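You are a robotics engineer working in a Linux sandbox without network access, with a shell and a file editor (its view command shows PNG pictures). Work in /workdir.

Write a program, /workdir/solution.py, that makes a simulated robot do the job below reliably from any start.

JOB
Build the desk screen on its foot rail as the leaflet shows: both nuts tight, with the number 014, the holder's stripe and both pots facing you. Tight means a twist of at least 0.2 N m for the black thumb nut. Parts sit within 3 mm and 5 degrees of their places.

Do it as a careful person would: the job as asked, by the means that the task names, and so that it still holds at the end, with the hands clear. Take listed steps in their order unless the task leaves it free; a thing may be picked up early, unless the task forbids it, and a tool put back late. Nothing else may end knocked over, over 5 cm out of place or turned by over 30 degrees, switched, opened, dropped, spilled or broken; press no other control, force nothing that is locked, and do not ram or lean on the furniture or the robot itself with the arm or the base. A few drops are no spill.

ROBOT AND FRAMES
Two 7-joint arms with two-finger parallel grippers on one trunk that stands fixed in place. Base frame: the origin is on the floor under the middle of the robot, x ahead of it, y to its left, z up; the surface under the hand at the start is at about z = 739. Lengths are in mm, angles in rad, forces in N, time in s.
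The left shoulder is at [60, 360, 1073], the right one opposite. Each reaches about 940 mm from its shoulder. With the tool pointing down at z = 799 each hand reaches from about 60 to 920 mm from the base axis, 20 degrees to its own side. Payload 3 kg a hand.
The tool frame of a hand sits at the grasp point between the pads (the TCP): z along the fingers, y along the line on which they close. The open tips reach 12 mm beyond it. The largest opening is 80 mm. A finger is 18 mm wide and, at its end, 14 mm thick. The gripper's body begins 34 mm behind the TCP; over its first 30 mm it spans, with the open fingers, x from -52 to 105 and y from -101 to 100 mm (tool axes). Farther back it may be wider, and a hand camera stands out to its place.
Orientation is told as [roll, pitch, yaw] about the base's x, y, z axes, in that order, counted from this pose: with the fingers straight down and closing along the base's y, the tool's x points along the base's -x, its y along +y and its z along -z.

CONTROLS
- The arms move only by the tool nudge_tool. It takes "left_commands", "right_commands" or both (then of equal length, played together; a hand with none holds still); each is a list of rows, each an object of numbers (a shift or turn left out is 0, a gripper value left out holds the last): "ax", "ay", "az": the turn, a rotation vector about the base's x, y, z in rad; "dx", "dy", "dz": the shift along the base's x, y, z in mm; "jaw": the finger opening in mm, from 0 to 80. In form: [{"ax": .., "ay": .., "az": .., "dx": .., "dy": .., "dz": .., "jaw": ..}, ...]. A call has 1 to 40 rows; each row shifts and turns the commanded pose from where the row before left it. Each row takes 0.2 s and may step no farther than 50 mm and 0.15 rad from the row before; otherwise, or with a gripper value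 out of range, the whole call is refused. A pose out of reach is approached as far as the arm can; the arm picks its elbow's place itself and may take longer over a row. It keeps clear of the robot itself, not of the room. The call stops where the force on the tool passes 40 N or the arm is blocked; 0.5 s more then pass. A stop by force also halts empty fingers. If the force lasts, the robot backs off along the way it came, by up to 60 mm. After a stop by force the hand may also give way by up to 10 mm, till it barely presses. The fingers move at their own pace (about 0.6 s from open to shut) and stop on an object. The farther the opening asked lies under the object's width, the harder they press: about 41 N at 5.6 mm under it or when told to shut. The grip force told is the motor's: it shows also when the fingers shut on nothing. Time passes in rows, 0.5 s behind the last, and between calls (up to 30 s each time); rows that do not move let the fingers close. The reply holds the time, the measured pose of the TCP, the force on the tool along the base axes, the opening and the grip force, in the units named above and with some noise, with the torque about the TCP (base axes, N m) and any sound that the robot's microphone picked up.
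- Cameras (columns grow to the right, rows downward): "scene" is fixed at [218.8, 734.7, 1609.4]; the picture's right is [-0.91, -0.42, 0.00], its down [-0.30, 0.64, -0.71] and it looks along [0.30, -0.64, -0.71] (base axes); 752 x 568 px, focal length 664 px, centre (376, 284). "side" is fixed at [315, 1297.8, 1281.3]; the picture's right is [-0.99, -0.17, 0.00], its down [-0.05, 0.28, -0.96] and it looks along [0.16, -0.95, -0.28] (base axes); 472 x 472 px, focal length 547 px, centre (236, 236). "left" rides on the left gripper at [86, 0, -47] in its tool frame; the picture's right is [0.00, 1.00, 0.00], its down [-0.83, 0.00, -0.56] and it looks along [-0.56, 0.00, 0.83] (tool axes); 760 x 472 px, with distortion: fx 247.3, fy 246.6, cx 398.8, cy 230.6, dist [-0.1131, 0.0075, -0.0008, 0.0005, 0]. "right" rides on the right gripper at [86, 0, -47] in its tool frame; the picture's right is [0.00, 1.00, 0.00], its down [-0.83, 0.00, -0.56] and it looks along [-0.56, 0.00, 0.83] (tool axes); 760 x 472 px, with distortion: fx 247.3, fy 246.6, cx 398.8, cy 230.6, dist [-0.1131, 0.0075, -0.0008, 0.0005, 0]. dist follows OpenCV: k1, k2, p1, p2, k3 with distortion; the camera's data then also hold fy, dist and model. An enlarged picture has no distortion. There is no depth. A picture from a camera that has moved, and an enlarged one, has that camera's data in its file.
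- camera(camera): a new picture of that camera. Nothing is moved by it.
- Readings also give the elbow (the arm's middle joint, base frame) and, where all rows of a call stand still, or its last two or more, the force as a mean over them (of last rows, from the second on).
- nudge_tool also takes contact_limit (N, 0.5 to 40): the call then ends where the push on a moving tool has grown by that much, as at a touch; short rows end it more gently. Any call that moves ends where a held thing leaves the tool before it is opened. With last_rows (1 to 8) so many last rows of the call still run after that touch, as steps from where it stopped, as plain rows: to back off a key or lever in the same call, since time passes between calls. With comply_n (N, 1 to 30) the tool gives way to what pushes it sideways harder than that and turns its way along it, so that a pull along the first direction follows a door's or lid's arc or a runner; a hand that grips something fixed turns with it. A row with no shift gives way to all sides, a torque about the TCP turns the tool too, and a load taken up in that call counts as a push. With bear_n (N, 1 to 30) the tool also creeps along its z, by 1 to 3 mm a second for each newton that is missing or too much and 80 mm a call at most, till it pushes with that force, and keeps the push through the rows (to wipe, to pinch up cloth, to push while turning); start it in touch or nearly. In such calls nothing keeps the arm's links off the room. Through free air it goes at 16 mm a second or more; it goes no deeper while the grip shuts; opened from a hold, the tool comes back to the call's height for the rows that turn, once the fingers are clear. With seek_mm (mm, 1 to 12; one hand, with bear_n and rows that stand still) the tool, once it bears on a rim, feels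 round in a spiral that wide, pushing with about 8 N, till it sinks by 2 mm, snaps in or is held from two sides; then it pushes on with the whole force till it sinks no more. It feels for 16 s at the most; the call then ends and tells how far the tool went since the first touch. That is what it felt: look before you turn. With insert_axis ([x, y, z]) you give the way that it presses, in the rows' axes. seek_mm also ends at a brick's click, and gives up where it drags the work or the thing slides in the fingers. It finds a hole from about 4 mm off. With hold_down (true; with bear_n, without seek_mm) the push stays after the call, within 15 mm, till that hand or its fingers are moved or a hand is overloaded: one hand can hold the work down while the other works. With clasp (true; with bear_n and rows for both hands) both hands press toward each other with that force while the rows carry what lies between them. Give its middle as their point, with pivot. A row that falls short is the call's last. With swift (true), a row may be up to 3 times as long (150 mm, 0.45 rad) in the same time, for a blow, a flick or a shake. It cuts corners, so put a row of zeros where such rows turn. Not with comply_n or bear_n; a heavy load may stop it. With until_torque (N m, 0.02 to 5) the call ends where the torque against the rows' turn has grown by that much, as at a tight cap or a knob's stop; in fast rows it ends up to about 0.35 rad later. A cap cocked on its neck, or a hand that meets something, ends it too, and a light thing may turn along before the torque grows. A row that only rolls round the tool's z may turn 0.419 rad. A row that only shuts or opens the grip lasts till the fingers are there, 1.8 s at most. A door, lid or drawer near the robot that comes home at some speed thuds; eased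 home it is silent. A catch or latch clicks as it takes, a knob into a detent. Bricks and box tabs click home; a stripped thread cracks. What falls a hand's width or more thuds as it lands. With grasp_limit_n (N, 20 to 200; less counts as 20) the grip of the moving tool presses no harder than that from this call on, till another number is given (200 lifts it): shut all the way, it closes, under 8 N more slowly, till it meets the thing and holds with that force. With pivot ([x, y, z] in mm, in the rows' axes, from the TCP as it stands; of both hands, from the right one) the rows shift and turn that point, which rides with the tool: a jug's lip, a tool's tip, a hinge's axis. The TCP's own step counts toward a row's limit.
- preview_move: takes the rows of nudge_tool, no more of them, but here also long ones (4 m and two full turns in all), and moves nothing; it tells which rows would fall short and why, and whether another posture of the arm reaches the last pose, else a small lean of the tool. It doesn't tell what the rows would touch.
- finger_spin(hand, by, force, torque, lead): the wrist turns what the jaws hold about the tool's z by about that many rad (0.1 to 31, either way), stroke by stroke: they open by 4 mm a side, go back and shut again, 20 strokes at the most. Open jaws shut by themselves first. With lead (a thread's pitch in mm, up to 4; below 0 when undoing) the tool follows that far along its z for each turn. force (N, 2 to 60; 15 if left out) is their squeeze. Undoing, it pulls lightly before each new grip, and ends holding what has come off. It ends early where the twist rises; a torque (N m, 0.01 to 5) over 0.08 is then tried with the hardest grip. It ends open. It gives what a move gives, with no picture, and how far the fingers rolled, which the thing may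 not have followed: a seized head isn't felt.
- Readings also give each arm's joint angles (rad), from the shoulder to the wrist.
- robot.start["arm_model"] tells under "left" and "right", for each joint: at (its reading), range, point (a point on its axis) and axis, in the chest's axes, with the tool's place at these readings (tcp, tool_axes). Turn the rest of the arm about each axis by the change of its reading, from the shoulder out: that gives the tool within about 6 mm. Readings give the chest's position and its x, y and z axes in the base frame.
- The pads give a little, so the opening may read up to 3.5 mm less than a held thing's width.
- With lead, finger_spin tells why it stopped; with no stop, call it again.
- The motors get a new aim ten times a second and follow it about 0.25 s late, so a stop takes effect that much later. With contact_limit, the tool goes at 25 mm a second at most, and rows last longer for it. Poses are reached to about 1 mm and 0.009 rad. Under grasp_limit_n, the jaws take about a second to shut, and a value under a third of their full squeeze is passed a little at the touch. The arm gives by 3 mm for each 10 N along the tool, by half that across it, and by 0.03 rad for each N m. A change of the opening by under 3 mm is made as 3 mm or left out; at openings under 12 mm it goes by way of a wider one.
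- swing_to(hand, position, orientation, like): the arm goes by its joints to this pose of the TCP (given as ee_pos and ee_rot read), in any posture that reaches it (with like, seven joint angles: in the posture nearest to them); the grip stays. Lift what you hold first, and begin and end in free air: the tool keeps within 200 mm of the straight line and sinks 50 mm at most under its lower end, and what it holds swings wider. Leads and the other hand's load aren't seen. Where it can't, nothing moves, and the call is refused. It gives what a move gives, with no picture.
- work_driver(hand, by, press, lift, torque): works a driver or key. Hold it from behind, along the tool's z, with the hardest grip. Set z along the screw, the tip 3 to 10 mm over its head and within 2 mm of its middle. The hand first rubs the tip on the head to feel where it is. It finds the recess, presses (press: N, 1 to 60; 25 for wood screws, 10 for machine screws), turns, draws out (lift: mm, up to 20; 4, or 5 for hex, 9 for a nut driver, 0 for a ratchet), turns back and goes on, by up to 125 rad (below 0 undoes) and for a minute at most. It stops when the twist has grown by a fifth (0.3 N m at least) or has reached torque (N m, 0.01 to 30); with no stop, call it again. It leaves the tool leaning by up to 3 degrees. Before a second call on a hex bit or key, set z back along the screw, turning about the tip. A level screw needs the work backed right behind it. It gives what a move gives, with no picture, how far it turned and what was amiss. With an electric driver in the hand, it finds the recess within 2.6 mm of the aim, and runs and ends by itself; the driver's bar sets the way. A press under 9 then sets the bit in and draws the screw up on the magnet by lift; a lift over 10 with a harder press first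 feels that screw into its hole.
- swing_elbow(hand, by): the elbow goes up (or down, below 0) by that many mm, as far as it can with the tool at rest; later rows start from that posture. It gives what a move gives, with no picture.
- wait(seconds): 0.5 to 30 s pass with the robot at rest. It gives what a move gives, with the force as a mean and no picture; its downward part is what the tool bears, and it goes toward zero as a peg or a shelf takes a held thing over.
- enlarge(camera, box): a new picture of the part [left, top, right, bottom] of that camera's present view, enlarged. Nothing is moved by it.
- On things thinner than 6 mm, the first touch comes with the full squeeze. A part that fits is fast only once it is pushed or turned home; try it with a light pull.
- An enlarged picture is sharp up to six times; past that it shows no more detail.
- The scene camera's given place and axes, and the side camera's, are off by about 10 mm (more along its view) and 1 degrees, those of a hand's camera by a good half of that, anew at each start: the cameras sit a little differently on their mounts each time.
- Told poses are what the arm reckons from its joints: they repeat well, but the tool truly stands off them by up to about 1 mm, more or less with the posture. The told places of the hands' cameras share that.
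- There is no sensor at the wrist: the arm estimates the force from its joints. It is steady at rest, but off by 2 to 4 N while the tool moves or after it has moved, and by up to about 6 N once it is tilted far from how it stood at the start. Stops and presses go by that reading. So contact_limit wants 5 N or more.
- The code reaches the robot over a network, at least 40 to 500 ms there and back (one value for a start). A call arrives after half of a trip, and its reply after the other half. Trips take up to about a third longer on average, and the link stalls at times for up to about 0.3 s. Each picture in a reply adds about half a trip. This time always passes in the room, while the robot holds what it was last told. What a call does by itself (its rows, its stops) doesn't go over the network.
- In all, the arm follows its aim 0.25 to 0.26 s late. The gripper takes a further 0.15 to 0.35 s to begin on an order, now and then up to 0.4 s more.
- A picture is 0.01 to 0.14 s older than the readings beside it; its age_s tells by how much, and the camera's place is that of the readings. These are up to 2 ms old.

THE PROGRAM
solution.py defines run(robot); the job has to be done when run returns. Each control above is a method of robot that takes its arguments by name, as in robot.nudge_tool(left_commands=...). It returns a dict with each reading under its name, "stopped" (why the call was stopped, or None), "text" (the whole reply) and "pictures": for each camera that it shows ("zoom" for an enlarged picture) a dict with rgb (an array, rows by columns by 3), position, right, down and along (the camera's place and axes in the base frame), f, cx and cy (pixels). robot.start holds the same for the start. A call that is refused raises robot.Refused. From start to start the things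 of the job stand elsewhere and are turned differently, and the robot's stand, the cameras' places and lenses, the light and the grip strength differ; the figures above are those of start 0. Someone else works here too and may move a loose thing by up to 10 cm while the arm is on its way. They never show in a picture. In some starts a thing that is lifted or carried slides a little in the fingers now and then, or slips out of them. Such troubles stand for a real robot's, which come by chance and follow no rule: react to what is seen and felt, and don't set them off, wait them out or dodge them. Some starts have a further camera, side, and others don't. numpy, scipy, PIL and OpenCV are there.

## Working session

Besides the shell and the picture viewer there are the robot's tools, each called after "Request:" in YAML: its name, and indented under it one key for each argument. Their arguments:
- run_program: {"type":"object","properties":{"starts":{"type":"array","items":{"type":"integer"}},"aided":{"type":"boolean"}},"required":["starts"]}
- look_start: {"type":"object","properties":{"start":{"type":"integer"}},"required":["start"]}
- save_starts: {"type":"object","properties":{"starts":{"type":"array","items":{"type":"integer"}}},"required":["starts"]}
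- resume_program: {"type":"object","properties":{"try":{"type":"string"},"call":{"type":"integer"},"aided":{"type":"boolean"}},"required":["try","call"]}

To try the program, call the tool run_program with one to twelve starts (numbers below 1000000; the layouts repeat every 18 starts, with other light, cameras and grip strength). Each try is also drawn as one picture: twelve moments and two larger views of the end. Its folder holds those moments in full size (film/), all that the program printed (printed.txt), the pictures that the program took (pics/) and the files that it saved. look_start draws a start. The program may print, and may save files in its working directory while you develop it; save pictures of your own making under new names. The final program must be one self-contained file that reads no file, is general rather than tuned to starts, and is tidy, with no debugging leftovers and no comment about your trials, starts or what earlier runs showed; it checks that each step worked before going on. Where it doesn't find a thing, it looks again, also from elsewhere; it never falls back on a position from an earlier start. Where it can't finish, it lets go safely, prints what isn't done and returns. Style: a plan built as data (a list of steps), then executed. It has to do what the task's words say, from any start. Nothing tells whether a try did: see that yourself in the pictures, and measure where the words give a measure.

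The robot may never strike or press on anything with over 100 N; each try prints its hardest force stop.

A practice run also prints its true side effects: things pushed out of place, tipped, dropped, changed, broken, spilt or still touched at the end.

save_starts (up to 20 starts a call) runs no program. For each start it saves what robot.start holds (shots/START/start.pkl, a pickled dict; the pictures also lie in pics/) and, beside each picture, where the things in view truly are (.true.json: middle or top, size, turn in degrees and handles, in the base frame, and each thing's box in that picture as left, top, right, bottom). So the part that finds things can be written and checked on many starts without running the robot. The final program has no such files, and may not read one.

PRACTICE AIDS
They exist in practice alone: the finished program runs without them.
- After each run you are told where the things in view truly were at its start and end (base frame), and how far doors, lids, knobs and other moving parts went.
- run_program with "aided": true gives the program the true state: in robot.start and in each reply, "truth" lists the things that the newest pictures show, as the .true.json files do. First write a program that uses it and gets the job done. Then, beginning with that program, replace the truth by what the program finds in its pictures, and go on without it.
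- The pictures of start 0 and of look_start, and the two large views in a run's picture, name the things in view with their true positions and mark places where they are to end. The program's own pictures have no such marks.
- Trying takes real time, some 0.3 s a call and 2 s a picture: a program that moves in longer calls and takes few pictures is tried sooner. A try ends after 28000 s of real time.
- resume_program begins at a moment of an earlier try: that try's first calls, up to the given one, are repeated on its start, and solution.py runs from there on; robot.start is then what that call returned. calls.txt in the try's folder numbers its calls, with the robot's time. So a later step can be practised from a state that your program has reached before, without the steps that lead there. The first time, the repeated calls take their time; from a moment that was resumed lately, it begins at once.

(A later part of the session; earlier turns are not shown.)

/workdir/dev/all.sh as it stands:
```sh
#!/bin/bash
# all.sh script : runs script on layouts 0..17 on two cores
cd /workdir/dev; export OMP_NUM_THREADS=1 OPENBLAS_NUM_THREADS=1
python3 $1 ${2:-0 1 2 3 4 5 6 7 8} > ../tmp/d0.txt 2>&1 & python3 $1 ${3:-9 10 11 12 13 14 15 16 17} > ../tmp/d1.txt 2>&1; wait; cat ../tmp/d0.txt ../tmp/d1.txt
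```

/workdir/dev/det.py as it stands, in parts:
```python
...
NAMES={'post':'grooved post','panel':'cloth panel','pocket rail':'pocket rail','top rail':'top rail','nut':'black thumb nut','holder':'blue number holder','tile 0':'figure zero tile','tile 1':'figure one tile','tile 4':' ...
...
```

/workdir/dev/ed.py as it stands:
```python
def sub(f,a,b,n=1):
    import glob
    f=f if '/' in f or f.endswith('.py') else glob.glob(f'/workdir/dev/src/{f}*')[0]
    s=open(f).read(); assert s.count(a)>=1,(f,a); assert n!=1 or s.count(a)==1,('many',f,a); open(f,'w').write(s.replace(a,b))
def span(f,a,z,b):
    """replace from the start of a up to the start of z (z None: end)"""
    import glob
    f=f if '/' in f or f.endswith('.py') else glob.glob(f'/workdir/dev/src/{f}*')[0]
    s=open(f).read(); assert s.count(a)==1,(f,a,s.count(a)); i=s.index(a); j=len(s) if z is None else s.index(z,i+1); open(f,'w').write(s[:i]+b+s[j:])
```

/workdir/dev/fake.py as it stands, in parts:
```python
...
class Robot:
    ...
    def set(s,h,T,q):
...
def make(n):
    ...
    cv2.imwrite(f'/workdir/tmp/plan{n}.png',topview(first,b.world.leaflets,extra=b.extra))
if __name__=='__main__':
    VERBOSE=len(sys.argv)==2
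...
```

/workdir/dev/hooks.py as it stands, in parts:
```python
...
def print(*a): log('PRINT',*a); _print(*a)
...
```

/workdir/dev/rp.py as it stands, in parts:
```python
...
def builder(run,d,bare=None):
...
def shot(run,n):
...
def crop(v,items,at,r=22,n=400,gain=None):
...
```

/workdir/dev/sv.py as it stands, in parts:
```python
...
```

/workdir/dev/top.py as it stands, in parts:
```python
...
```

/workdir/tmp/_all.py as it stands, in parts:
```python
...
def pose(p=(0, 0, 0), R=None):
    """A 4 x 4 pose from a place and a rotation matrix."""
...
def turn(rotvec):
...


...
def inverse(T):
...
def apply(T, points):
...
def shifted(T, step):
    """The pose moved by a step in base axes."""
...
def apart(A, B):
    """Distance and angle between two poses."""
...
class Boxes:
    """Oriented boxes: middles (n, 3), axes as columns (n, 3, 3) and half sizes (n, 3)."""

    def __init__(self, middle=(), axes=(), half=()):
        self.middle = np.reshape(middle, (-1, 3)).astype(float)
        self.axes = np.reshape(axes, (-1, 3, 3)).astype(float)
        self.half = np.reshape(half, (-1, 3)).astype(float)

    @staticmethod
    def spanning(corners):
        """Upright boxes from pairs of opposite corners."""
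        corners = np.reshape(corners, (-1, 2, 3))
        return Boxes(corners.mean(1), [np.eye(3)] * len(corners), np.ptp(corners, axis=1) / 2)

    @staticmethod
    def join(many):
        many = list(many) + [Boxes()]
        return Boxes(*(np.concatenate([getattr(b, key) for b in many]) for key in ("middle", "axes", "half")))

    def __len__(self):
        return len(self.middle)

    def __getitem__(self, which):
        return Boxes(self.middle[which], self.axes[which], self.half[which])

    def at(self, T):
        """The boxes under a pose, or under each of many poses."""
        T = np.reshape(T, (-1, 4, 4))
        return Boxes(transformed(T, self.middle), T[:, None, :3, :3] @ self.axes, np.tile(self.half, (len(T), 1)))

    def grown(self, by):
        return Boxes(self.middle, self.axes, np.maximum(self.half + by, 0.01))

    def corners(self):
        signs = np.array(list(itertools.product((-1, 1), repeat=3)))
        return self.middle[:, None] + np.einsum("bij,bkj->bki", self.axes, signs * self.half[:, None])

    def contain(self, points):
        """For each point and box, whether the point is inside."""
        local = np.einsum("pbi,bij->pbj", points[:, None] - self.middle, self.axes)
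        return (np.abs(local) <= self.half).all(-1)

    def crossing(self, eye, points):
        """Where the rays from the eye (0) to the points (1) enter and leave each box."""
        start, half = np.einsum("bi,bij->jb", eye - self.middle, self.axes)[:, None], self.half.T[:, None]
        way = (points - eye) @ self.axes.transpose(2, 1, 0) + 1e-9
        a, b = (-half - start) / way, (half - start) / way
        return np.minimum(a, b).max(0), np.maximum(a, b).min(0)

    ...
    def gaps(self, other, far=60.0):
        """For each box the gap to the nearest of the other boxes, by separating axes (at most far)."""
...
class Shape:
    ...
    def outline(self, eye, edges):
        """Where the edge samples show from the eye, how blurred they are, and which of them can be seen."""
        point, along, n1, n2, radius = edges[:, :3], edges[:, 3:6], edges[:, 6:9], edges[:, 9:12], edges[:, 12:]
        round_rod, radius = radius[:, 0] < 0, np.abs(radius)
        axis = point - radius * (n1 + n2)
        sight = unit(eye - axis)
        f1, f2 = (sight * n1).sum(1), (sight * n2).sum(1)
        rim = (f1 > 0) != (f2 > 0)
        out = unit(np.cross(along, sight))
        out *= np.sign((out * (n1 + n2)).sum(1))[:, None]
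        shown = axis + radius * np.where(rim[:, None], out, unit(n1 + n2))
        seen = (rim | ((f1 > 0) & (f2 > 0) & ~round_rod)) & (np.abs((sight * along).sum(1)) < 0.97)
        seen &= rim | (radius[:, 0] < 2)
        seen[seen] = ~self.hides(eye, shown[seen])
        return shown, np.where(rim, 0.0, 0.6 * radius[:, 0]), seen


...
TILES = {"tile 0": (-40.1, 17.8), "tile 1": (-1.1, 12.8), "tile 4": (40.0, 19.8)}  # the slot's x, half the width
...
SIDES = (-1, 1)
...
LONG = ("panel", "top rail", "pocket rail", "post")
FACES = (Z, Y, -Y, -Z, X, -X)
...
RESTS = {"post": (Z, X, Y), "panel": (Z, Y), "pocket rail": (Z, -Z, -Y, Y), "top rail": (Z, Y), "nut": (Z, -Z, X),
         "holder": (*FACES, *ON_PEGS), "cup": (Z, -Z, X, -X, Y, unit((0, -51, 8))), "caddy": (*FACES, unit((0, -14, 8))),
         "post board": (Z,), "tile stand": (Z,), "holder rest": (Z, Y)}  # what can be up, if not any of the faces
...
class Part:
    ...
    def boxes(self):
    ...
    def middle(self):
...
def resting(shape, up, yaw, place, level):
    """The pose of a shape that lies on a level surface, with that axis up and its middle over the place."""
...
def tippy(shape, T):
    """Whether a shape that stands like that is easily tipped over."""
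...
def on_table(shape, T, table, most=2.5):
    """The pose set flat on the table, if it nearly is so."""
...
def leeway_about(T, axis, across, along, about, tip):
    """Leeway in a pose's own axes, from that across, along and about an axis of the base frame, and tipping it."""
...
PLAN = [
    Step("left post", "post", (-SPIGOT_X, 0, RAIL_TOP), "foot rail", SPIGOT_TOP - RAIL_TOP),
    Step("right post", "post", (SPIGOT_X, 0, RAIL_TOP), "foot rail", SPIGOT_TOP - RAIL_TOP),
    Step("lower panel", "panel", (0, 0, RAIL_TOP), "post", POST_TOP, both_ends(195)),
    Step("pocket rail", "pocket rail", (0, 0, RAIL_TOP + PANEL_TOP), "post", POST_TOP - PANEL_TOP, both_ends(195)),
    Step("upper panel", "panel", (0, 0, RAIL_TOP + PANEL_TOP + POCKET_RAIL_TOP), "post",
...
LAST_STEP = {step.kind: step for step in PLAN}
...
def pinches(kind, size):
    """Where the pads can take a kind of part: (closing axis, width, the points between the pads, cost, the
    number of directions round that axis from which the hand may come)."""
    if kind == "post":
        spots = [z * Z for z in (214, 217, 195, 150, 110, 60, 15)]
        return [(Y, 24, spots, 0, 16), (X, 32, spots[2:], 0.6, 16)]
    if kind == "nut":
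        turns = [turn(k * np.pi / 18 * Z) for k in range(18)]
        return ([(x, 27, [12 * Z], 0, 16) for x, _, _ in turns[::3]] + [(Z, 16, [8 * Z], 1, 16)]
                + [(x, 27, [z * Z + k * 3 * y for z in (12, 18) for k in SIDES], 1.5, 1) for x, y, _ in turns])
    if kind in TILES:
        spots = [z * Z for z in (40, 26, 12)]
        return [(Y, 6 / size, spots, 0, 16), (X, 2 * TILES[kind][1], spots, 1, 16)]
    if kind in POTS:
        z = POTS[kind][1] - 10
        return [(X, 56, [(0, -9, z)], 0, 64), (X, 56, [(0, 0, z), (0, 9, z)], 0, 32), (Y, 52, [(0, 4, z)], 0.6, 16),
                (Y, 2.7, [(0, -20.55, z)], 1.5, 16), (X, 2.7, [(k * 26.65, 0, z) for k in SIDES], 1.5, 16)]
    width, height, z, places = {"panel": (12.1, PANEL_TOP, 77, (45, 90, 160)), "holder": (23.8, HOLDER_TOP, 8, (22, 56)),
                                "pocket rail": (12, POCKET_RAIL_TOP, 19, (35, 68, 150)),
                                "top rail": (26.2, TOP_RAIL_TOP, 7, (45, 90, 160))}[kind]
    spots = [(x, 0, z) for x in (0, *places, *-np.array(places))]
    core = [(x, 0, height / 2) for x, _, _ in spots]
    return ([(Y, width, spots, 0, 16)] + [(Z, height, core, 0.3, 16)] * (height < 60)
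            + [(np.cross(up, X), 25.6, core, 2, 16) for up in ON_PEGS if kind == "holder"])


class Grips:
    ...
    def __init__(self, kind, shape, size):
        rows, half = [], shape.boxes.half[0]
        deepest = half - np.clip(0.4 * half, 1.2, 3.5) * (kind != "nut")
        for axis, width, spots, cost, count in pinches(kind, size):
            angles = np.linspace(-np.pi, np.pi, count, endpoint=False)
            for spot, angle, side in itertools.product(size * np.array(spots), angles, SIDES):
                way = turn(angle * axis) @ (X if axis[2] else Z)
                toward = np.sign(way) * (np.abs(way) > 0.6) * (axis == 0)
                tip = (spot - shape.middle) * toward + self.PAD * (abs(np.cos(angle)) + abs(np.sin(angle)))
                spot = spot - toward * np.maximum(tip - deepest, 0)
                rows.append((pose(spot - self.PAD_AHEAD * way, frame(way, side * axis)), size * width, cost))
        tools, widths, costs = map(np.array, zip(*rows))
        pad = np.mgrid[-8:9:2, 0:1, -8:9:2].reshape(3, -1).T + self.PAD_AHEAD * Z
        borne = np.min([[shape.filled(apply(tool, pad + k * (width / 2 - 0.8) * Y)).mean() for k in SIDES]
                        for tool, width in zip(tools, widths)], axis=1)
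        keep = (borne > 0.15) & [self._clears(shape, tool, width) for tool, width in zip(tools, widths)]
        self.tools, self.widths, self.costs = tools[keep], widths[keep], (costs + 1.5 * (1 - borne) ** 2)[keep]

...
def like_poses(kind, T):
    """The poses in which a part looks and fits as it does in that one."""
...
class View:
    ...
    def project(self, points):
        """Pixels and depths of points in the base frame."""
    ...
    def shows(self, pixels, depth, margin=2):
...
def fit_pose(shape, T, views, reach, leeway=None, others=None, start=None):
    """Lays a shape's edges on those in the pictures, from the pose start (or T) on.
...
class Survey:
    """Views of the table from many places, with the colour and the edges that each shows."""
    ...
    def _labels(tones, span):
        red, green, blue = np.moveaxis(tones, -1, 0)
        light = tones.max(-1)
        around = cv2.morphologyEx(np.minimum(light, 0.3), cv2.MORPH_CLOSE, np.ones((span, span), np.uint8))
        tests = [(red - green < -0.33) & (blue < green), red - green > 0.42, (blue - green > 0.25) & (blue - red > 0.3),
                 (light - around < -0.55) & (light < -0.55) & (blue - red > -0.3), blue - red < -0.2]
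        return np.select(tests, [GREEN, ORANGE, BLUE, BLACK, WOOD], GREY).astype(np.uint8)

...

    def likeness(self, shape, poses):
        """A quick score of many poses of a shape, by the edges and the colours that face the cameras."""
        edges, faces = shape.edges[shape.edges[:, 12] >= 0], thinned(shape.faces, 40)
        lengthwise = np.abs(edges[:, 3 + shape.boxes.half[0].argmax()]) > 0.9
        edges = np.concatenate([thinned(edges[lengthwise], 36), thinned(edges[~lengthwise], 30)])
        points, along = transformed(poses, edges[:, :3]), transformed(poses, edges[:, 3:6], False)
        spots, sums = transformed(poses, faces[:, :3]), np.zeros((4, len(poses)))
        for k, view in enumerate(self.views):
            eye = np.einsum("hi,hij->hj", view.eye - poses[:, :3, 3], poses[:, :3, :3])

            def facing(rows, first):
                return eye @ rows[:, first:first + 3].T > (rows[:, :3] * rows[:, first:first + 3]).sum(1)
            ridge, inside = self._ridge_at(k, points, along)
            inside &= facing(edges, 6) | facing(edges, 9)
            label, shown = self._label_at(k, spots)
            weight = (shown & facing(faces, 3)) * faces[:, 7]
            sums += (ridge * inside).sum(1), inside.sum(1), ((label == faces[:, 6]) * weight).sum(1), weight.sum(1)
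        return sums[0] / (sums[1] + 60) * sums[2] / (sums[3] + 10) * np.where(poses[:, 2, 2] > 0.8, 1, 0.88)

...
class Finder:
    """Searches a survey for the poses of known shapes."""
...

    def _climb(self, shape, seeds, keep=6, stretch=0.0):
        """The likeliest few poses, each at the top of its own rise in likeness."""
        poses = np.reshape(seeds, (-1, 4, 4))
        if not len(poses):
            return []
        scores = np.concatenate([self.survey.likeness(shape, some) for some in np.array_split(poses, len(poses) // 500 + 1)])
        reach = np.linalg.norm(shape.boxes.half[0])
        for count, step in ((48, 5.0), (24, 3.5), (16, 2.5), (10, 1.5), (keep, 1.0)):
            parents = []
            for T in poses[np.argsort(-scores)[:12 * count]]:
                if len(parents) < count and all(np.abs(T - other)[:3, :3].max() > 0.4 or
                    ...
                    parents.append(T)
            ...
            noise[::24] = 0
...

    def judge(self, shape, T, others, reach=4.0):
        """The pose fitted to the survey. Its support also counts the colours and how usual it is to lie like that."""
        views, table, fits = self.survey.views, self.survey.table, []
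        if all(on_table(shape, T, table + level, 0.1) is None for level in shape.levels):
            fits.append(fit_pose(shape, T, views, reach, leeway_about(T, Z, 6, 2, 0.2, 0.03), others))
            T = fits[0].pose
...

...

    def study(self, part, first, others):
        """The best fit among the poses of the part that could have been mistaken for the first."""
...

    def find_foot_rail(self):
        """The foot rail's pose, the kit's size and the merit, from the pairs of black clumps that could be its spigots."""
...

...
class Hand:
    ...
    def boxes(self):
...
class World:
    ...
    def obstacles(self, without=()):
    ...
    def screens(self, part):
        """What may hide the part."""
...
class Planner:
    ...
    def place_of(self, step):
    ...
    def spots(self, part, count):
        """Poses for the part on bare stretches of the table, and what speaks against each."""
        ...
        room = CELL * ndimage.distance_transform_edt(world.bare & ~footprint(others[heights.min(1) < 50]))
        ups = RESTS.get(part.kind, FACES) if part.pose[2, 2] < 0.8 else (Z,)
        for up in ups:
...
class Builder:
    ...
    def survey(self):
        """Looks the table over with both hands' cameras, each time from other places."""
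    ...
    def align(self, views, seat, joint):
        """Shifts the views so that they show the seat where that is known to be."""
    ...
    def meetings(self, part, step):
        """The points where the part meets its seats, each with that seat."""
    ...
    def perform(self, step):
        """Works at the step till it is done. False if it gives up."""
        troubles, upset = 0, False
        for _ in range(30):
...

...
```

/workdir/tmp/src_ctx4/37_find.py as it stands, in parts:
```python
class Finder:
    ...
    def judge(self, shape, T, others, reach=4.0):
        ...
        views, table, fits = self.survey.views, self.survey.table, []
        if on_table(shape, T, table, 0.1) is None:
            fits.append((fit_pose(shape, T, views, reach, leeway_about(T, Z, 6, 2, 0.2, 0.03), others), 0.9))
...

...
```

View /workdir/tmp/a.png

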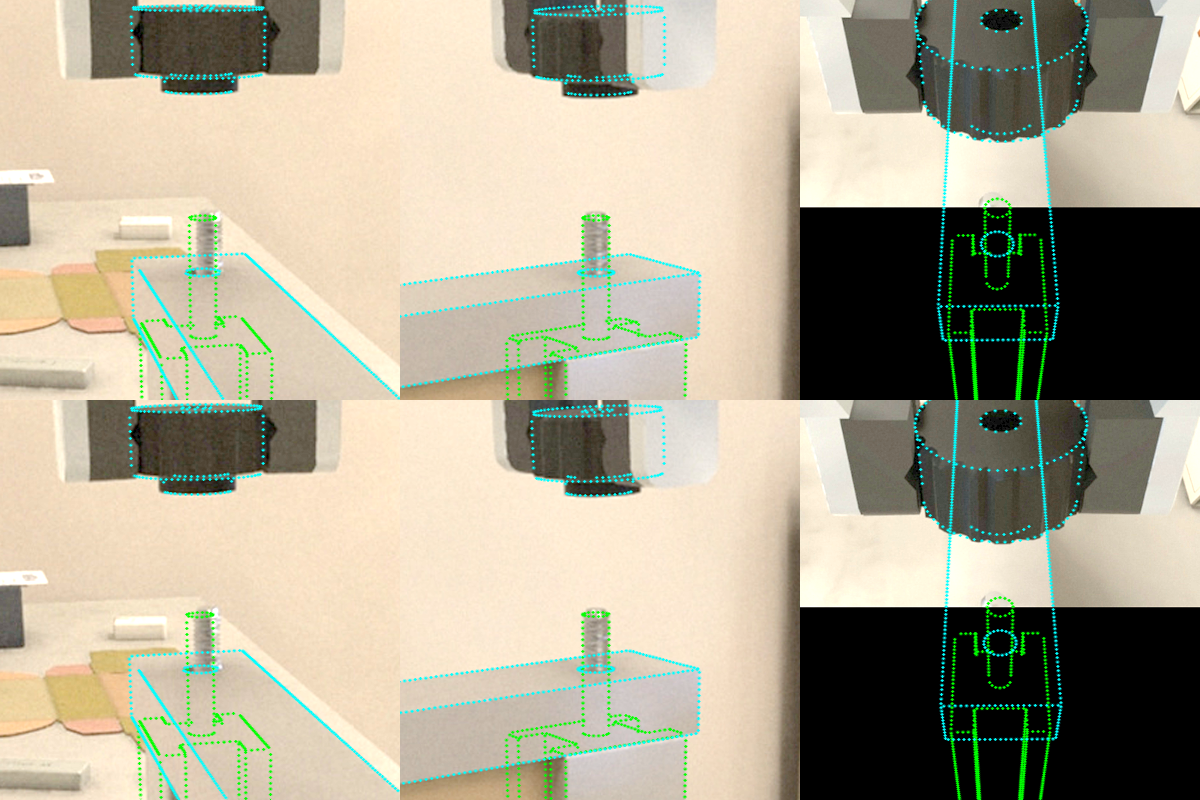

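```bash
cd /workdir/runs; for d in */; do if [ -f $d/log.txt ]; then awk -v d=$d '/CARRY/{n++} /picked w/{t=$0; sub(/^\[ */,"",t); tp=t+0} /slipped out/{t=$0; sub(/^\[ */,"",t); s=$0; sub(/.*the /,"",s); k=$0; sub(/.*: the /,"",k); sub(/ has.*/,"",k); out=out sprintf(" [%s #%d +%ds]",k,n,t-tp)} END{if(out!="")print d,n,out}' $d/log.txt; fi; done; ls | wc -l; grep -l "CARRY lower panel" */log.txt | sed 's/.*start//; s/\/.*//' | sort -n | uniq | tr '\n' ' '
```

```text
027_start20/ 23  [cup #18 +5s]
027_start23/ 13  [holder #5 +2s]
028_start22/ 17  [post #1 +1s] [holder #13 +0s]
028_start24/ 15  [caddy #5 +2s] [tile 0 #14 +2s] [tile 0 #15 +0s]
028_start27/ 16  [tile 4 #16 +4s]
028_start30/ 13  [tile 1 #13 +4s]
028_start34/ 22  [cup #20 +7s]
67
0 1 4 7 9 14 18 19 20 21 22 23 24 25 26 27 28 29 30 31 33 34 35 
```

```bash
cd /workdir/dev; python3 - <<'E'
from ed import *
sub('35',"(blue - green > 0.25) & (blue - red > 0.3),\n                 (light","\n                 (blue - green > 0.25) & (blue - red > 0.3) & (green < -0.3),\n                 (light")
sub('35',"red - green > 0.42, \n","red - green > 0.42,\n")
sub('20',"        seen &= rim | (radius[:, 0] < 2)\n","        seen &= (rim | (radius[:, 0] < 2)) & ((f1 > 0.15) | (n1 != n2).any(1))\n")
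sub('27',"""        spots = [z * Z for z in (40, 26, 12)]
        return [(Y, 6 / size, spots, 0, 16), (X, 2 * TILES[kind][1], spots, 1, 16)]""","""        spots = [z * Z for z in (40, 26, 12)]
        return [(Y, 6 / size, spots, 0, 16), (X, 2 * TILES[kind][1], spots, 1, 16), (Z, 52, spots[1:2], 1, 16)]""")
sub('27',"keep = (borne > 0.15) &","keep = (borne > (0.05 if kind in TILES else 0.15)) &")
sub('60',"ups = RESTS.get(part.kind, FACES) if part.pose[2, 2] < 0.8 else (Z,)","ups = (Z, *RESTS.get(part.kind, FACES)) if part.pose[2, 2] < 0.8 else (Z,)")
E
cat > scen.py <<'E'
"""random fallen parts in the fake"""
from fake import *
import io, contextlib
def scenario(seed,kinds=None):
    rng=np.random.default_rng(seed); n=int(rng.integers(18)); b=make(n); w=b.world
    steps=[s for s in PLAN if s.kind in (kinds or (*TILES,*TILES,'holder','cup','caddy','post','nut'))]; step=steps[rng.integers(len(steps))]
    for s in PLAN[:PLAN.index(step)]:
        p=next(p for p in w.loose if p.kind==s.kind); p.pose,p.fixed=b.planner.place_of(s),True
    built=b.planner.built(PLAN[:PLAN.index(step)])
    part=next(p for p in w.loose if p.kind==step.kind); a=part.middle
    for p in w.loose:
        if p is not part and len(built) and p.boxes.gaps(built).min()<30: p.pose=None
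    ups=(Y,-Y) if part.kind in TILES else (X,Y,-Y) if part.kind=='post' else [u for u in RESTS[part.kind] if not tippy(part.shape,resting(part.shape,u,0,(0,0),0))]
    while True:
        at=a+rng.uniform(0,1)**2*(b.planner.place_of(step)[:3,3]-a)+rng.normal(size=3)*45
        part.pose=resting(part.shape,ups[rng.integers(len(ups))],rng.uniform(0,7),at,w.table)
        if part.boxes.gaps(w.obstacles([part])[1:]).min()>0.5: break
    return b,n,step,part
if __name__=='__main__':
    for seed in range(int(sys.argv[1]),int(sys.argv[2])):
        t=time.time(); b,n,step,part=scenario(seed,[k.replace('_',' ') for k in sys.argv[3:]]); w=b.world
        d='%d L%d %s at %s rel %s up %s gap %.0f'%(seed,n,part.kind,part.middle[:2].round(),apply(inverse(w.foot.pose),part.middle)[:2].round(),part.pose[2,:3].round(1),part.boxes.gaps(w.obstacles([part])[1:]).min())
        o=io.StringIO()
        with contextlib.redirect_stdout(o): ok=b.perform(step)
        L=o.getvalue().split('\n'); tr=[l.split(': ')[1] for l in L if l.startswith(step.name+':')]
        print('ok  ' if ok else 'FAIL',d,'| hops',len(b.extra),'drags',sum('DRAG' in l for l in L),'troubles',len(tr),set(tr) or '','%.0fs'%(time.time()-t),flush=True)
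E
timeout 560 ./all.sh scen.py "0 14 tile_0 tile_1 tile_4" "14 28 tile_0 tile_1 tile_4" | sed 's/  */ /g; s/\. / /g'
```

```text
ok 0 L15 tile 1 at [463 41.] rel [ 40 -142.] up [ 0 -1 0.] gap 37 | hops 2 drags 0 troubles 0 10s
ok 1 L8 tile 1 at [525 168.] rel [ -88 -179.] up [0 1 0.] gap 8 | hops 2 drags 0 troubles 0 9s
ok 2 L15 tile 0 at [459 181.] rel [-100 -135.] up [ 0 -1 0.] gap 46 | hops 1 drags 0 troubles 0 8s
ok 3 L14 tile 0 at [330 279.] rel [-246 -210.] up [0 1 0.] gap 33 | hops 1 drags 0 troubles 0 8s
ok 4 L13 tile 4 at [436 299.] rel [-182 -100.] up [0 1 0.] gap 50 | hops 2 drags 0 troubles 0 10s
ok 5 L12 tile 4 at [563 75.] rel [ -47 -100.] up [0 1 0.] gap 57 | hops 2 drags 0 troubles 0 8s
ok 6 L8 tile 1 at [382 154.] rel [ -58 -319.] up [ 0 -1 0.] gap 55 | hops 1 drags 0 troubles 0 6s
ok 7 L17 tile 1 at [599 -40.] rel [ 23 -51.] up [0 1 0.] gap 9 | hops 2 drags 0 troubles 0 10s
ok 8 L12 tile 0 at [596 51.] rel [-23 -67.] up [0 1 0.] gap 27 | hops 1 drags 0 troubles 0 6s
ok 9 L7 tile 4 at [247 176.] rel [-210 -297.] up [ 0 -1 0.] gap 60 | hops 1 drags 0 troubles 0 6s
ok 10 L13 tile 4 at [267 334.] rel [-237 -264.] up [0 1 0.] gap 60 | hops 2 drags 0 troubles 0 11s
ok 11 L2 tile 0 at [471 105.] rel [ -93 -132.] up [0 1 0.] gap 58 | hops 2 drags 0 troubles 0 10s
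ok 12 L11 tile 0 at [496 84.] rel [-108 -207.] up [0 1 0.] gap 7 | hops 1 drags 0 troubles 0 6s
ok 13 L16 tile 4 at [376 187.] rel [-154 -275.] up [ 0 -1 0.] gap 60 | hops 1 drags 0 troubles 0 7s
ok 14 L2 tile 4 at [300 45.] rel [ -64 -310.] up [0 1 0.] gap 40 | hops 1 drags 0 troubles 0 6s
ok 15 L16 tile 4 at [529 61.] rel [ 7 -160.] up [ 0 -1 0.] gap 60 | hops 1 drags 0 troubles 0 7s
ok 16 L9 tile 1 at [483 273.] rel [-114 -123.] up [0 1 0.] gap 51 | hops 2 drags 0 troubles 0 10s
FAIL 17 L13 tile 4 at [274 270.] rel [-172 -265.] up [0 1 0.] gap 60 | hops 2 drags 0 troubles 9 {'the left hand finds no free way', 'the left hand finds no way to stand clear'} 18s
ok 18 L16 tile 1 at [597 34.] rel [ 51 -101.] up [ 0 -1 0.] gap 60 | hops 2 drags 0 troubles 0 9s
ok 19 L10 tile 1 at [543 83.] rel [ -40 -121.] up [ 0 -1 0.] gap 45 | hops 1 drags 0 troubles 0 5s
ok 20 L16 tile 0 at [539 129.] rel [ -55 -133.] up [0 1 0.] gap 60 | hops 2 drags 0 troubles 0 10s
ok 21 L5 tile 4 at [338 322.] rel [-192 -239.] up [ 0 -1 0.] gap 60 | hops 2 drags 0 troubles 0 10s
ok 22 L13 tile 1 at [240 173.] rel [ -79 -309.] up [0 1 0.] gap 60 | hops 1 drags 0 troubles 0 7s
ok 23 L0 tile 4 at [443 -87.] rel [ -0 -128.] up [ 0 -1 0.] gap 60 | hops 1 drags 0 troubles 0 6s
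ok 24 L6 tile 0 at [308 70.] rel [ -46 -254.] up [ 0 -1 0.] gap 8 | hops 1 drags 0 troubles 0 10s
ok 25 L9 tile 0 at [346 189.] rel [ -57 -273.] up [ 0 -1 0.] gap 15 | hops 1 drags 0 troubles 0 10s
ok 26 L15 tile 1 at [438 172.] rel [ -93 -156.] up [0 1 0.] gap 34 | hops 2 drags 0 troubles 0 11s
ok 27 L0 tile 4 at [428 60.] rel [-142 -173.] up [0 1 0.] gap 60 | hops 2 drags 0 troubles 0 10s
```

```bash
cd /workdir/runs; cat 028*/log.txt 027*/log.txt | grep " study \| confirm " | sed 's/.*\(study\|confirm\) \(.*\) merit \([0-9.]*\).*\(err\|ERR\).*/\1 \2 \3 \4/; s/tile ./tile/' | awk '{k=$1" "$2; if($NF=="ERR")e[k]=e[k]" "$(NF-1); else {n[k]++; v=$(NF-1); s[k]+=v; if(!(k in m)||v<m[k])m[k]=v}} END{for(k in n)printf "%s n%d mean %.2f min %.2f ERR:%s\n",k,n[k],s[k]/n[k],m[k],e[k]}' | sort | cut -c1-200; ../dev/lg 028_start24 "CARRY tile 0" 22 "bring\|swing\|search\|MOVE\|survey" 140
```

```text
confirm caddy n24 mean 0.48 min 0.31 ERR: 0.52 0.34 0.33 0.42
confirm cup n60 mean 0.49 min 0.39 ERR: 0.41 0.49
confirm holder n22 mean 0.63 min 0.46 ERR: 0.70 0.63 0.64 0.68 0.54 0.62 0.62 0.69 0.57 0.66
confirm tile n81 mean 0.68 min 0.46 ERR: 0.60 0.70 0.41 0.52 0.52 0.53 0.58 0.56 0.67 0.27 0.70 0.75 0.75
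study caddy n19 mean 0.53 min 0.35 ERR: 0.38 0.31 0.19
study cup n23 mean 0.48 min 0.39 ERR: 0.23
study holder n32 mean 0.54 min 0.35 ERR: 0.61 0.39 0.26
study nut n50 mean 0.57 min 0.41 ERR: 0.40
study panel n34 mean 0.61 min 0.48 ERR:
study pocket n29 mean 0.54 min 0.42 ERR:
study post n36 mean 0.56 min 0.31 ERR: 0.42 0.21 0.44 0.43
study tile n64 mean 0.58 min 0.32 ERR: 0.77 0.79 0.65 0.75 0.15 0.36 0.24 0.26 0.32 0.53 0.72 0.57 0.67 0.71 0.62 0.48 0.55 0.71 0.24 0.54 0.20
study top n17 mean 0.53 min 0.41 ERR: 0.48
[1630 c813] CARRY tile 0: tile 0 from [321. 87. 774.] right w6.0 tilt 0>0 at [0. 0. 41.] cost 3.7 SEAT
[1657 c827] picked w 5.7 F [-0.3 1.9 -2. ] o060
[1659 c828] right  5 (right hand): the held thing left the tool; the commanded pose is now the F [-0.6 0.3 -0.2] M [-70. -130. 180.] w 0.0 h
[1659 c828] PRINT tile 0: the tile 0 has slipped out of the fingers
[1789 c909] study tile 0 merit 0.40 ev 6 8 6 [-0.5 -0.3 1.3 -40.9 15.3 26.9] low 4.0 err(-0.8 -0.4 0.3|1 2) o064
[1789 c909] CARRY tile 0: tile 0 from [328. 91. 774.] left w6.0 tilt 8>0 at [0. 0. 41.] cost 3.6 SEAT
[1804 c917] left  7 (left hand): the held thing left the tool; the commanded pose is now the F [-0.2 0. -0.2] M [10. 10. -190.] w 0.0 
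[1804 c917] picked w 0.0 F [-0.2 0. -0.2] o065
[1804 c917] PRINT tile 0: the tile 0 has slipped out of the fingers
[1960 c1013] study tile 4 merit 0.43 ev 8 5 6 [0.4 0.6 0.2 18.2 28.2 -0.8] low 3.7 err(0.2 -0.1 -0.0|-0 -1) o069
[1960 c1013] study tile 4 merit 0.36 ev 7 7 5 [-0.7 0.5 -0.1 49.7 -3116. 151.4] low 7.1 ERR(27.5 -53.9 -15.0|-180 91) o070
[1960 c1013] study tile 4 merit 0.44 ev 9 7 5 [0.1 -0.3 0.1 -1.7 0.2 3.9] low 3.8 err(-0.0 -0.2 0.1|0 -1) o071
[1960 c1013] PRINT tile 0: the tile 0 isn't where it was
[2088 c1092] study tile 0 merit 0.45 ev 8 11 6 [0.1 0.3 0.5 -5.9 -0.3 -19.1] low -0.5 err(-0.2 -0.3 -0.0|-0 0) o075
[2088 c1092] PRINT tile 0: there is no way to move the tile 0
[2228 c1178] study tile 4 merit 0.66 ev 13 7 6 [-0.4 0.7 0.1 17.5 7.1 -6.8] low 3.6 err(0.3 -0.5 -0.1|-1 -1) o079
[2228 c1178] study tile 0 merit 0.24 ev 4 5 5 [-0.9 -6.1 3.5 85.2 -64.5 3090.4] low 3.0 ERR(-0.2 -0.7 -3.7|4 -19) o080
[2228 c1178] PRINT tile 0: the tile 0 isn't where it was
[2290 c1214] study tile 0 merit 0.26 ev 5 6 5 [0.1 1.4 0.6 -16.9 -26.2 23.5] low 2.6 ERR(0.6 -0.3 -1.4|-1 -14) o082
[2290 c1214] PRINT tile 0: there is no way to move the tile 0
[2418 c1293] study tile 0 merit 0.47 ev 8 12 7 [0.1 0.3 0.1 22.3 3.3 3.1] low -0.4 err(-0.3 -0.2 0.1|-0 0) o086
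[2418 c1293] PRINT tile 0: there is no way to move the tile 0
```

```bash
cd /workdir/dev; python3 - <<'E'
from ed import *
span('37',"    def study(self","    def find_foot_rail",'''    def _best_turned(self, part, first, others):
        """The best fit among the quarter turns of the part that look much like the first pose."""
        shape, seeds = part.shape, []
        half, rests = shape.boxes.half[0], np.array(RESTS.get(part.kind, FACES))
        for R in sorted(Rotation.create_group("O").as_matrix(), key=lambda R: -np.trace(R)):
            T = first @ pose(shape.middle, R) @ pose(-shape.middle)
            usual = np.abs(np.abs(R) @ half - half).max() < 7 and (rests @ T[2, :3]).max() > 0.7
            if not seeds or usual and all(apart(like, seed)[1] > 0.1 for like in like_poses(part.kind, T) for seed in seeds):
                seeds.append(T)
        return max((self.judge(shape, T, others, 5.0) for T in seeds), key=lambda fit: fit.evidence)

    def study(self, part, first, others):
        """The best fit among the poses of the part that could have been mistaken for the first."""
        shape, best = part.shape, self._best_turned(part, first, others)
        half = shape.boxes.half[0]
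        for axis, most in enumerate(np.minimum(half / 4 + 8, 50)):
            slides = [k * length for length in np.arange(7, most, 7) for k in SIDES]
            rivals = [self.judge(shape, shifted(best.pose, slide * best.pose[:3, axis]), others) for slide in slides]
            best = max(best, *rivals, key=lambda fit: fit.merit)
        swings = np.minimum(12 / np.sqrt(half @ half - half ** 2), 0.5)
        for shift, swing in self.random.normal(size=(120, 2, 3)):
            if best.merit < 0.5:
                fit = self.judge(shape, best.pose @ pose(shape.middle + 6 * shift, turn(swings * swing)) @ pose(-shape.middle), others, 6.0)
                if fit.evidence > 1.1 * best.evidence:
                    best = self._best_turned(part, fit.pose, others)
        return best

''')
E
cat > st.py <<'E'
"""re-run study on saved close views"""
from rp import *
from det import NAMES
def err(p,T,tr):
    tr=[t for t in tr if t['name']==NAMES.get(p.kind,p.kind) and 'centre' in t]
    if not tr: return None
    c=apply(T,p.shape.hull.middle[0]); t=min(tr,key=lambda t:np.linalg.norm(c-t['centre']))
    tilt=np.degrees(np.arccos(np.clip(T[2,2],-1,1))); yaw=np.degrees(np.arctan2(T[1,0],T[0,0])); per=180 if p.kind in ('post','panel','top rail') else 360
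    dy=0 if p.kind=='nut' or abs(T[2,0])>.9 else (yaw-t['yaw']+per/2)%per-per/2
    return np.r_[c-t['centre'],dy,tilt-t['tilt']]
def one(f):
    run=f.split('/')[-2]; vs,d=shot(run,f); b=builder(run,d['world']); w=b.world; kind=f.split('study')[-1][:-4]
    c=[p for p in w.known if p.kind.replace(' ','')[:4]==kind[:4] and not p.fixed]
    part=min(c,key=lambda p:sum(np.linalg.norm(v.project(p.middle[None])[0][0]-v.size/2) for v in vs))
    kin=[o for o in w.parts if o is part or {part.kind,o.kind}<=set(TILES) and not o.fixed]
    if part.pose[2,3]>w.table+60: b.align(vs,*b.meetings(part,LAST_STEP[part.kind])[0])
    F=Finder(Survey(vs,w.table,w.greys)); t=time.time()
    fits=[(F.study(o,part.pose,w.screens(part)),o) for o in kin]; fit,seen=max(fits,key=lambda x:x[0].evidence*(1.1 if x[1] is part else 1))
    return vs,w,part,fit,seen,fits,err(seen,fit.pose,[t for v in d['views'] for t in v['truth'] or []]),time.time()-t
if __name__=='__main__':
    k=int(sys.argv[1]); n=0; T=0
    for f in sorted(glob.glob(f'/workdir/runs/{sys.argv[2]}/o*study{sys.argv[3]}.pkl'))[k::2]:
        vs,w,part,fit,seen,fits,e,dt=one(f); n+=1; T+=dt
        if e is None or np.abs(e/[4,4,3,5,5]).max()>1 or fit.merit<.33: print(f[14:-4].replace('start','').replace('study',''),seen.kind,'m%.2f'%fit.merit,*['%.1f'%x[0].evidence for x in fits],None if e is None else e.round().astype(int),flush=True)
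    print(n,'done %.0fs'%T)
E
set -f; timeout 570 ./all.sh st.py "0 028* tile*" "1 028* tile*" | sed 's/  */ /g'
```

```text
028_22/o088_tile4 tile 1 m0.13 2.8 2.7 [ -35 -172 -255 1 180]
028_24/o070_tile4 tile 4 m0.35 6.9 6.7 5.7 [ 28 -54 -15 -180 91]
028_35/o053_tile4 tile 4 m0.57 13.6 8.2 7.7 [ 2 -1 0 1 -7]
028_35/o055_tile1 tile 1 m0.72 6.3 11.8 [ -1 0 0 -179 0]
028_35/o066_tile4 tile 4 m0.60 11.3 [ -3 1 0 179 -7]
62 done 143s
028_34/o060_tile4 tile 4 m0.53 11.0 [ 0 0 -1 -2 -7]
61 done 137s
```

```bash
cd /workdir/dev; cat > t.py <<'E'
from st import *
ims=[]
for r,n in (('24',70),('35',55),('35',66),('24',82)):
    vs,w,part,fit,seen,fits,e,dt=one(glob.glob(f'/workdir/runs/028_start{r}/o{n:03d}*.pkl')[0])
    ims.append(np.vstack([crop(v,[(seen.shape,fit.pose)],apply(fit.pose,seen.shape.middle),r=50,n=330) for v in vs]))
cv2.imwrite('../tmp/a.png',np.hstack(ims))
E
python3 t.py; ./lg 028_start35 "CARRY tile 0" 22 "bring\|swing\|search\|MOVE\|survey\|touch\|slide\|hang\|picked\|stop" 130
```

```text
[1320 c588] CARRY tile 0: tile 0 from [448. 178. 770.] left w6.0 tilt 0>0 at [0. 0. 41.] cost 3.4 SEAT
[1352 c611] sight off 1.7 err(-0.1 1.9 0.5|-0 0) shifts [-0. 0.7 -0.1] [-3.6 0. 0.9] [-0.4 0. 1.3] o050
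[1414 c653] confirm tile 4 merit 0.58 ev 9 9 9 [-1. -0.3 1.5 -18.2 0.4 -3108. ] low 241.4 ERR(192.1 -227.5 237.5|180 -6) o052
[1414 c653] confirm tile 4 merit 0.56 ev 13 9 7 [0.3 10.8 0. -0. 0. 34.6] low 3.8 ERR(2.2 -0.7 -0.3|1 -7) o053
[1414 c653] confirm tile 0 merit 0.64 ev 9 13 10 [-1. -0.6 -1.2 9.3 9.7 3111.9] low 240.2 err(-0.5 1.4 -0.7|0 0) o054
[1426 c660] study tile 1 merit 0.71 ev 4 12 [0. 8. 0. -0. -0. -3094.9] low 3.8 ERR(-0.6 0.1 -0.3|-179 0) o055
[1426 c660] CARRY tile 1: tile 1 from [443. 121. 770.] left w6.0 tilt 0>0 at [0. 0. 41.] cost 4.0 SEAT
[1466 c685] sight off 2.6 ERR(-0.5 2.0 -0.4|180 -0) shifts [-0.3 1.4 -0.1] [-4.2 0.4 1. ] [-0.5 0.8 0.8] o057
[1497 c707] confirm tile 1 merit 0.72 ev 10 10 [-0.3 0.1 0.5 -16.1 1.1 -3132.2] low 240.5 err(-0.6 2.2 -0.4|0 1) o059
[1512 c717] study tile 1 merit 0.76 ev 11 12 [-2.7 -0.9 -0.1 1.5 6.5 3.5] low 240.5 err(-0.4 -0.6 -0.5|1 0) o060
[1512 c717] CARRY tile 1: tile 1 from [654. -31. 1006.] left w6.0 tilt 0>0 at [0. 0. 41.] cost 4.1 SEAT
[1544 c739] sight off 2.8 ERR(-0.3 2.8 -0.0|1 0) shifts [-0. 1.5 0.1] [-5.2 0.6 1.2] [-1. 0.3 0.4] o062
[1569 c759] sight off 0.7 ERR(-1.1 3.3 -0.2|1 0) shifts [-0.2 1.8 -0. ] [-5.2 0.5 1.1] [-1. 0.3 0.8] o063
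[1598 c781] confirm tile 1 merit 0.70 ev 6 13 [0.1 0.4 0.2 0.2 6.4 -7.1] low 240.2 err(-1.4 1.7 -0.8|0 0) o065
[1612 c790] study tile 4 merit 0.24 [-2.2 -3.4 -9.6 -2189.8 -68.2 -2189.8] low 0.0 ERR(17.2 -0.9 -9.9|0 83) o066
[1612 c790] PRINT tile 4: the tile 4 isn't where it was
[1665 c824] study tile 4 merit 0.71 [0.4 -0.2 0. 24.1 21.5 -10.7] low 4.1 err(-0.7 0.7 0.2|-0 1) o068
[1665 c824] CARRY tile 4: tile 4 from [451. 240. 770.] right w6.0 tilt 8>0 at [0. 0. 41.] cost 3.7 SEAT
[1708 c852] sight off 1.8 err(-1.2 1.6 -0.0|0 1) shifts [-1.4 2.3 0.4] [-0.5 1.2 0.2] [-1.2 0.9 0.9] o070
[1736 c873] sight off 0.6 err(-1.8 1.5 -0.3|-0 1) shifts [-1.5 2.2 0.4] [-1.3 1.2 0.5] [-1.4 0.6 0.6] o071
[1762 c894] sight off 1.0 err(-2.4 0.9 0.2|-0 0) shifts [-1.9 2.1 0.4] [-1.2 1.1 0.6] [-1.6 0.5 0.7] o072
[1788 c915] sight off 0.5 err(-1.9 0.9 -0.2|0 -1) shifts [-2.1 1.8 0.4] [-1.2 0.8 0.6] [-1.5 0.2 0.5] o073
```

View /workdir/tmp/a.png

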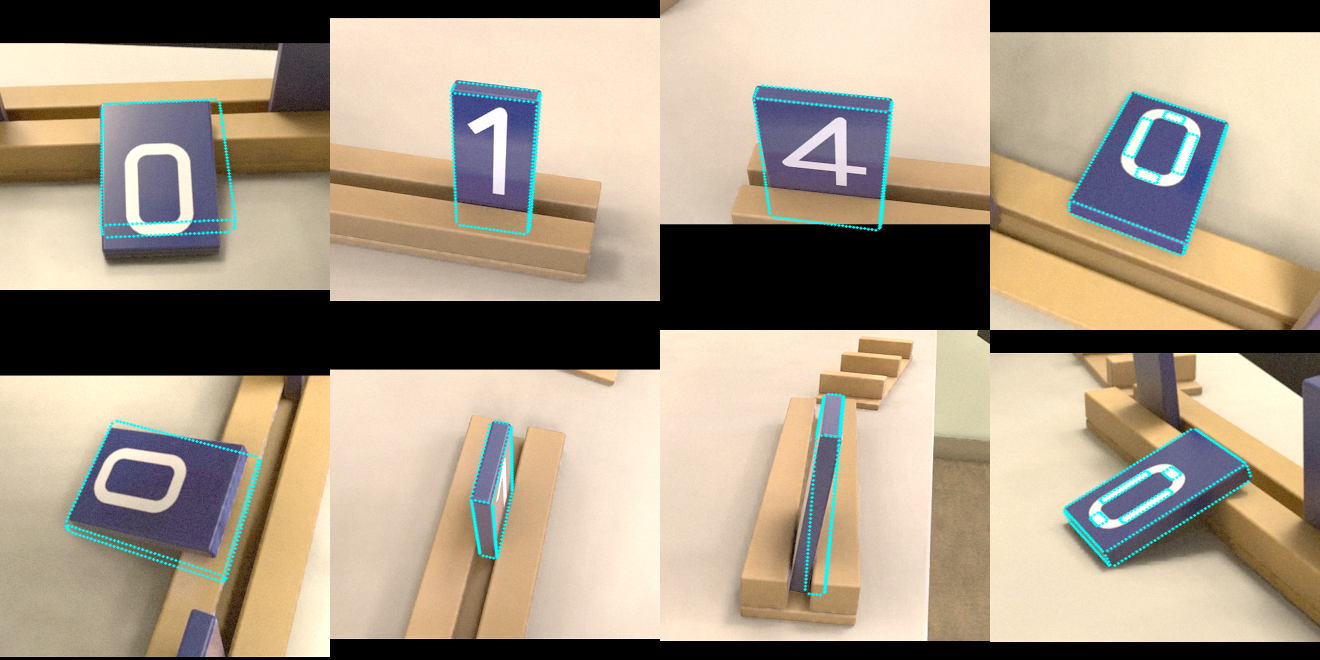

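```bash
cd /workdir/dev; python3 - <<'E'
from ed import *
span('37',"    def _best_turned(self","    def find_foot_rail",'''    @staticmethod
    def _turned(part, first):
        """The first pose and those quarter turns of the part that look much like it."""
        shape, seeds = part.shape, []
        half, rests = shape.boxes.half[0], np.array(RESTS.get(part.kind, FACES))
        for R in sorted(Rotation.create_group("O").as_matrix(), key=lambda R: -np.trace(R)):
            T = first @ pose(shape.middle, R) @ pose(-shape.middle)
            usual = np.abs(np.abs(R) @ half - half).max() < 9 and (rests @ T[2, :3]).max() > 0.7
            if not seeds or usual and all(apart(like, seed)[1] > 0.1 for like in like_poses(part.kind, T) for seed in seeds):
                seeds.append(T)
        return seeds

    def study(self, part, first, others):
        """The best fit among the poses of the part that could have been mistaken for the first."""
        def best_turned(T):
            return max((self.judge(shape, S, others, 5.0) for S in self._turned(part, T)), key=lambda fit: fit.evidence)

        shape, half = part.shape, part.shape.boxes.half[0]
        best = best_turned(first)
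        for axis, most in enumerate(np.minimum(half / 4 + 8, 50)):
            slides = [k * length for length in np.arange(7, most, 7) for k in SIDES]
            rivals = [self.judge(shape, shifted(best.pose, slide * best.pose[:3, axis]), others) for slide in slides]
            best = max(best, *rivals, key=lambda fit: fit.merit)
        swings = np.minimum(12 / np.sqrt(half @ half - half ** 2), 0.4)
        for shift, swing in self.random.normal(size=(160, 2, 3)):
            if best.merit < 0.5:
                T = self.random.choice(self._turned(part, best.pose)) @ pose(shape.middle + 5 * shift, turn(swings * swing))
                fit = self.judge(shape, T @ pose(-shape.middle), others, 6.0)
                if fit.evidence > 1.1 * best.evidence:
                    best = best_turned(fit.pose)
        return best_turned(best.pose)

''')
sub('37',"            fits.append(fit_pose(shape, T, views, reach, leeway_about(T, Z, 6, 2, 0.2, 0.03), others))","            leeway = leeway_about(T, Z, 6, 2, 0.2, max(0.03, 2.5 / shape.boxes.half.max()))\n            fits.append(fit_pose(shape, T, views, reach, leeway, others))")
sub('37',"        if all(on_table(shape, T, table + level, 0.1) is None for level in shape.levels):","        if on_table(shape, T, table, 0.1) is None:")
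E
set -f; timeout 575 ./all.sh st.py "0 02[78]* tile*" "1 02[78]* tile*" | sed 's/  */ /g'
```

```text
027_21/o119_tile4 tile 4 m0.19 4.6 [-65 42 293 -87 -74]
027_21/o122_tile4 tile 4 m0.38 8.3 [ 1 1 0 180 0]
028_22/o088_tile4 tile 1 m0.13 2.2 2.6 [ -35 -172 -255 1 180]
028_24/o070_tile4 tile 4 m0.35 6.9 6.6 4.7 [ 28 -54 -15 0 75]
028_24/o080_tile0 tile 4 m0.33 6.5 6.5 6.4 [ 30 -56 -19 -1 61]
028_33/o067_tile4 tile 4 m0.59 9.4 [ 1 0 0 -6 1]
028_35/o066_tile4 tile 4 m0.23 4.5 [19 -3 -8 0 82]
90 done 232s
027_21/o120_tile4 tile 4 m0.22 5.9 [ -74 35 295 -115 -89]
028_24/o082_tile0 tile 4 m0.41 8.5 5.9 6.5 [ 31 -55 -16 179 105]
89 done 237s
```

```bash
cd /workdir/dev; set -f; timeout 575 ./all.sh st.py "0 02[78]* [chnp]*" "1 02[78]* [chnp]*" | sed 's/  */ /g'
```

```text
0 done 0s
0 done 0s
```

```bash
cd /workdir/dev; python3 - <<'E'
from ed import *
span('37',"        swings = np.minimum(12","    def find_foot_rail",'''        best = best_turned(best.pose)
        if best.merit < 0.55 and part.kind not in LONG:
            rival = max(map(best_turned, self._seeds_by_silhouette(shape, first, others)), key=lambda fit: fit.evidence)
            best = rival if rival.evidence > 1.1 * best.evidence else best
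        return best

''')
sub('37',"    def _climb(self",'''    def _seeds_by_silhouette(self, shape, first, others, climbers=40):
        """A few poses near the first, tilted in any way, in which the shape's body covers the most of its colour."""
        middle, half = apply(first, shape.middle), shape.boxes.half[0]
        fans = self.survey.fans(middle, np.linalg.norm(half) + 15, shape.faces[0, 6], others)
        places, turns = np.tile(middle, (climbers, 1)), Rotation.random(climbers, self.random).as_matrix()
        for step in np.geomspace(10, 1, 24):
            noise = self.random.normal(size=(8 * climbers, 6)) * step * (self.random.random((8 * climbers, 6)) < 0.5)
            noise[::8] = 0
            places = np.repeat(places, 8, 0) + noise[:, :3]
            turns = np.repeat(turns, 8, 0) @ Rotation.from_rotvec(1.5 * noise[:, 3:] / np.sqrt(half @ half - half ** 2)).as_matrix()
            bodies, scores = Boxes(places, turns, np.tile(half, (len(places), 1))), 0
            for eye, ends, gains in fans:
                enter, leave = bodies.crossing(eye, ends)
                scores += (gains @ (enter < np.minimum(leave, 1))).reshape(-1, 8)
            kept = 8 * np.arange(climbers) + scores.argmax(1)
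            places, turns = places[kept], turns[kept]
        return [pose(places[k], turns[k]) @ pose(-shape.middle) for k in np.argsort(-scores.max(1))[:5]]

    def _climb(self''')
sub('35',"    def likeness(self",'''    def fans(self, middle, radius, colour, others):
        """For each view, its eye, the ends of rays round a point, and 1 for each that shows the colour, else -1."""
        fans = []
        for view, labels in zip(self.views, self.labels):
            centre, depth = view.project(middle)
            pixels = centre + np.mgrid[-1:1:28j, -1:1:28j].reshape(2, -1).T * radius * view.f / depth
            pixels = pixels[view.shows(pixels, depth)].astype(int)
            rays = view.rays(pixels) * 2 * depth
            enter, leave = others.crossing(view.eye, view.eye + rays)
            free = np.where((enter < leave) & (enter > 0), enter, 1).min(1, initial=1, keepdims=True)
            patch = ndimage.binary_fill_holes(labels == colour)
            fans.append((view.eye, view.eye + free * rays, 2.0 * patch[pixels[:, 1], pixels[:, 0]] - 1))
        return fans

    def likeness(self''')
E
sed -i "s/study{sys.argv\[3\]}.pkl/study{sys.argv[3]}*.pkl/; s/runs\/{sys.argv\[2\]}\//runs\/{sys.argv[2]}*\//" st.py; sed -i 's/^cd \/workdir\/dev;/set -f; cd \/workdir\/dev;/' all.sh
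timeout 575 ./all.sh st.py "0 02[78] tile" "1 02[78] tile" | sed 's/  */ /g'
```

```text
027_21/o119_tile4 tile 4 m0.21 4.2 [ -63 37 296 -116 -86]
027_21/o126_tile4 tile 4 m0.34 7.5 [ 0 0 -1 180 0]
028_22/o088_tile4 tile 1 m0.13 2.2 2.6 [ -35 -172 -255 1 180]
028_33/o067_tile4 tile 4 m0.59 9.4 [ 1 0 0 -6 1]
90 done 136s
027_21/o120_tile4 tile 4 m0.42 6.6 [-74 69 299 70 -80]
027_21/o124_tile4 tile 4 m0.32 7.0 [-1 0 -1 0 0]
89 done 135s
```

```bash
cd /workdir/dev; timeout 575 ./all.sh st.py "0 02[78] [chnp]" "1 02[78] [chnp]" | sed 's/  */ /g'
```

```text
027_26/o091_cup cup m0.39 12.6 [ -4 0 -2 180 -4]
028_25/o005_caddy caddy m0.37 12.5 [-5 7 -3 -4 0]
028_25/o085_caddy caddy m0.31 9.6 [-1 0 0 0 1]
028_27/o066_holder holder m0.64 24.3 [-2 -1 -1 0 5]
028_28/o009_post post m0.42 14.2 [ 1 27 -1 0 0]
028_30/o041_holder holder m0.31 11.8 [0 1 0 0 0]
028_31/o019_nut nut m0.39 7.2 [ 2 1 0 0 180]
028_34/o049_holder holder m0.62 21.1 [-1 1 0 0 5]
028_35/o098_caddy caddy m0.32 9.1 [-1 0 0 0 0]
179 done 304s
027_26/o129_holder holder m0.64 21.1 [-3 1 0 0 6]
028_25/o071_caddy caddy m0.32 11.2 [ 1 2 -3 0 0]
028_28/o012_post post m0.23 7.1 [ 48 -109 155 66 -88]
028_34/o007_post post m0.31 10.4 [0 0 1 0 0]
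028_35/o085_caddy caddy m0.32 9.2 [ 0 1 -1 0 0]
028_35/o097_caddy caddy m0.28 8.1 [-2 1 7 0 2]
178 done 320s
```

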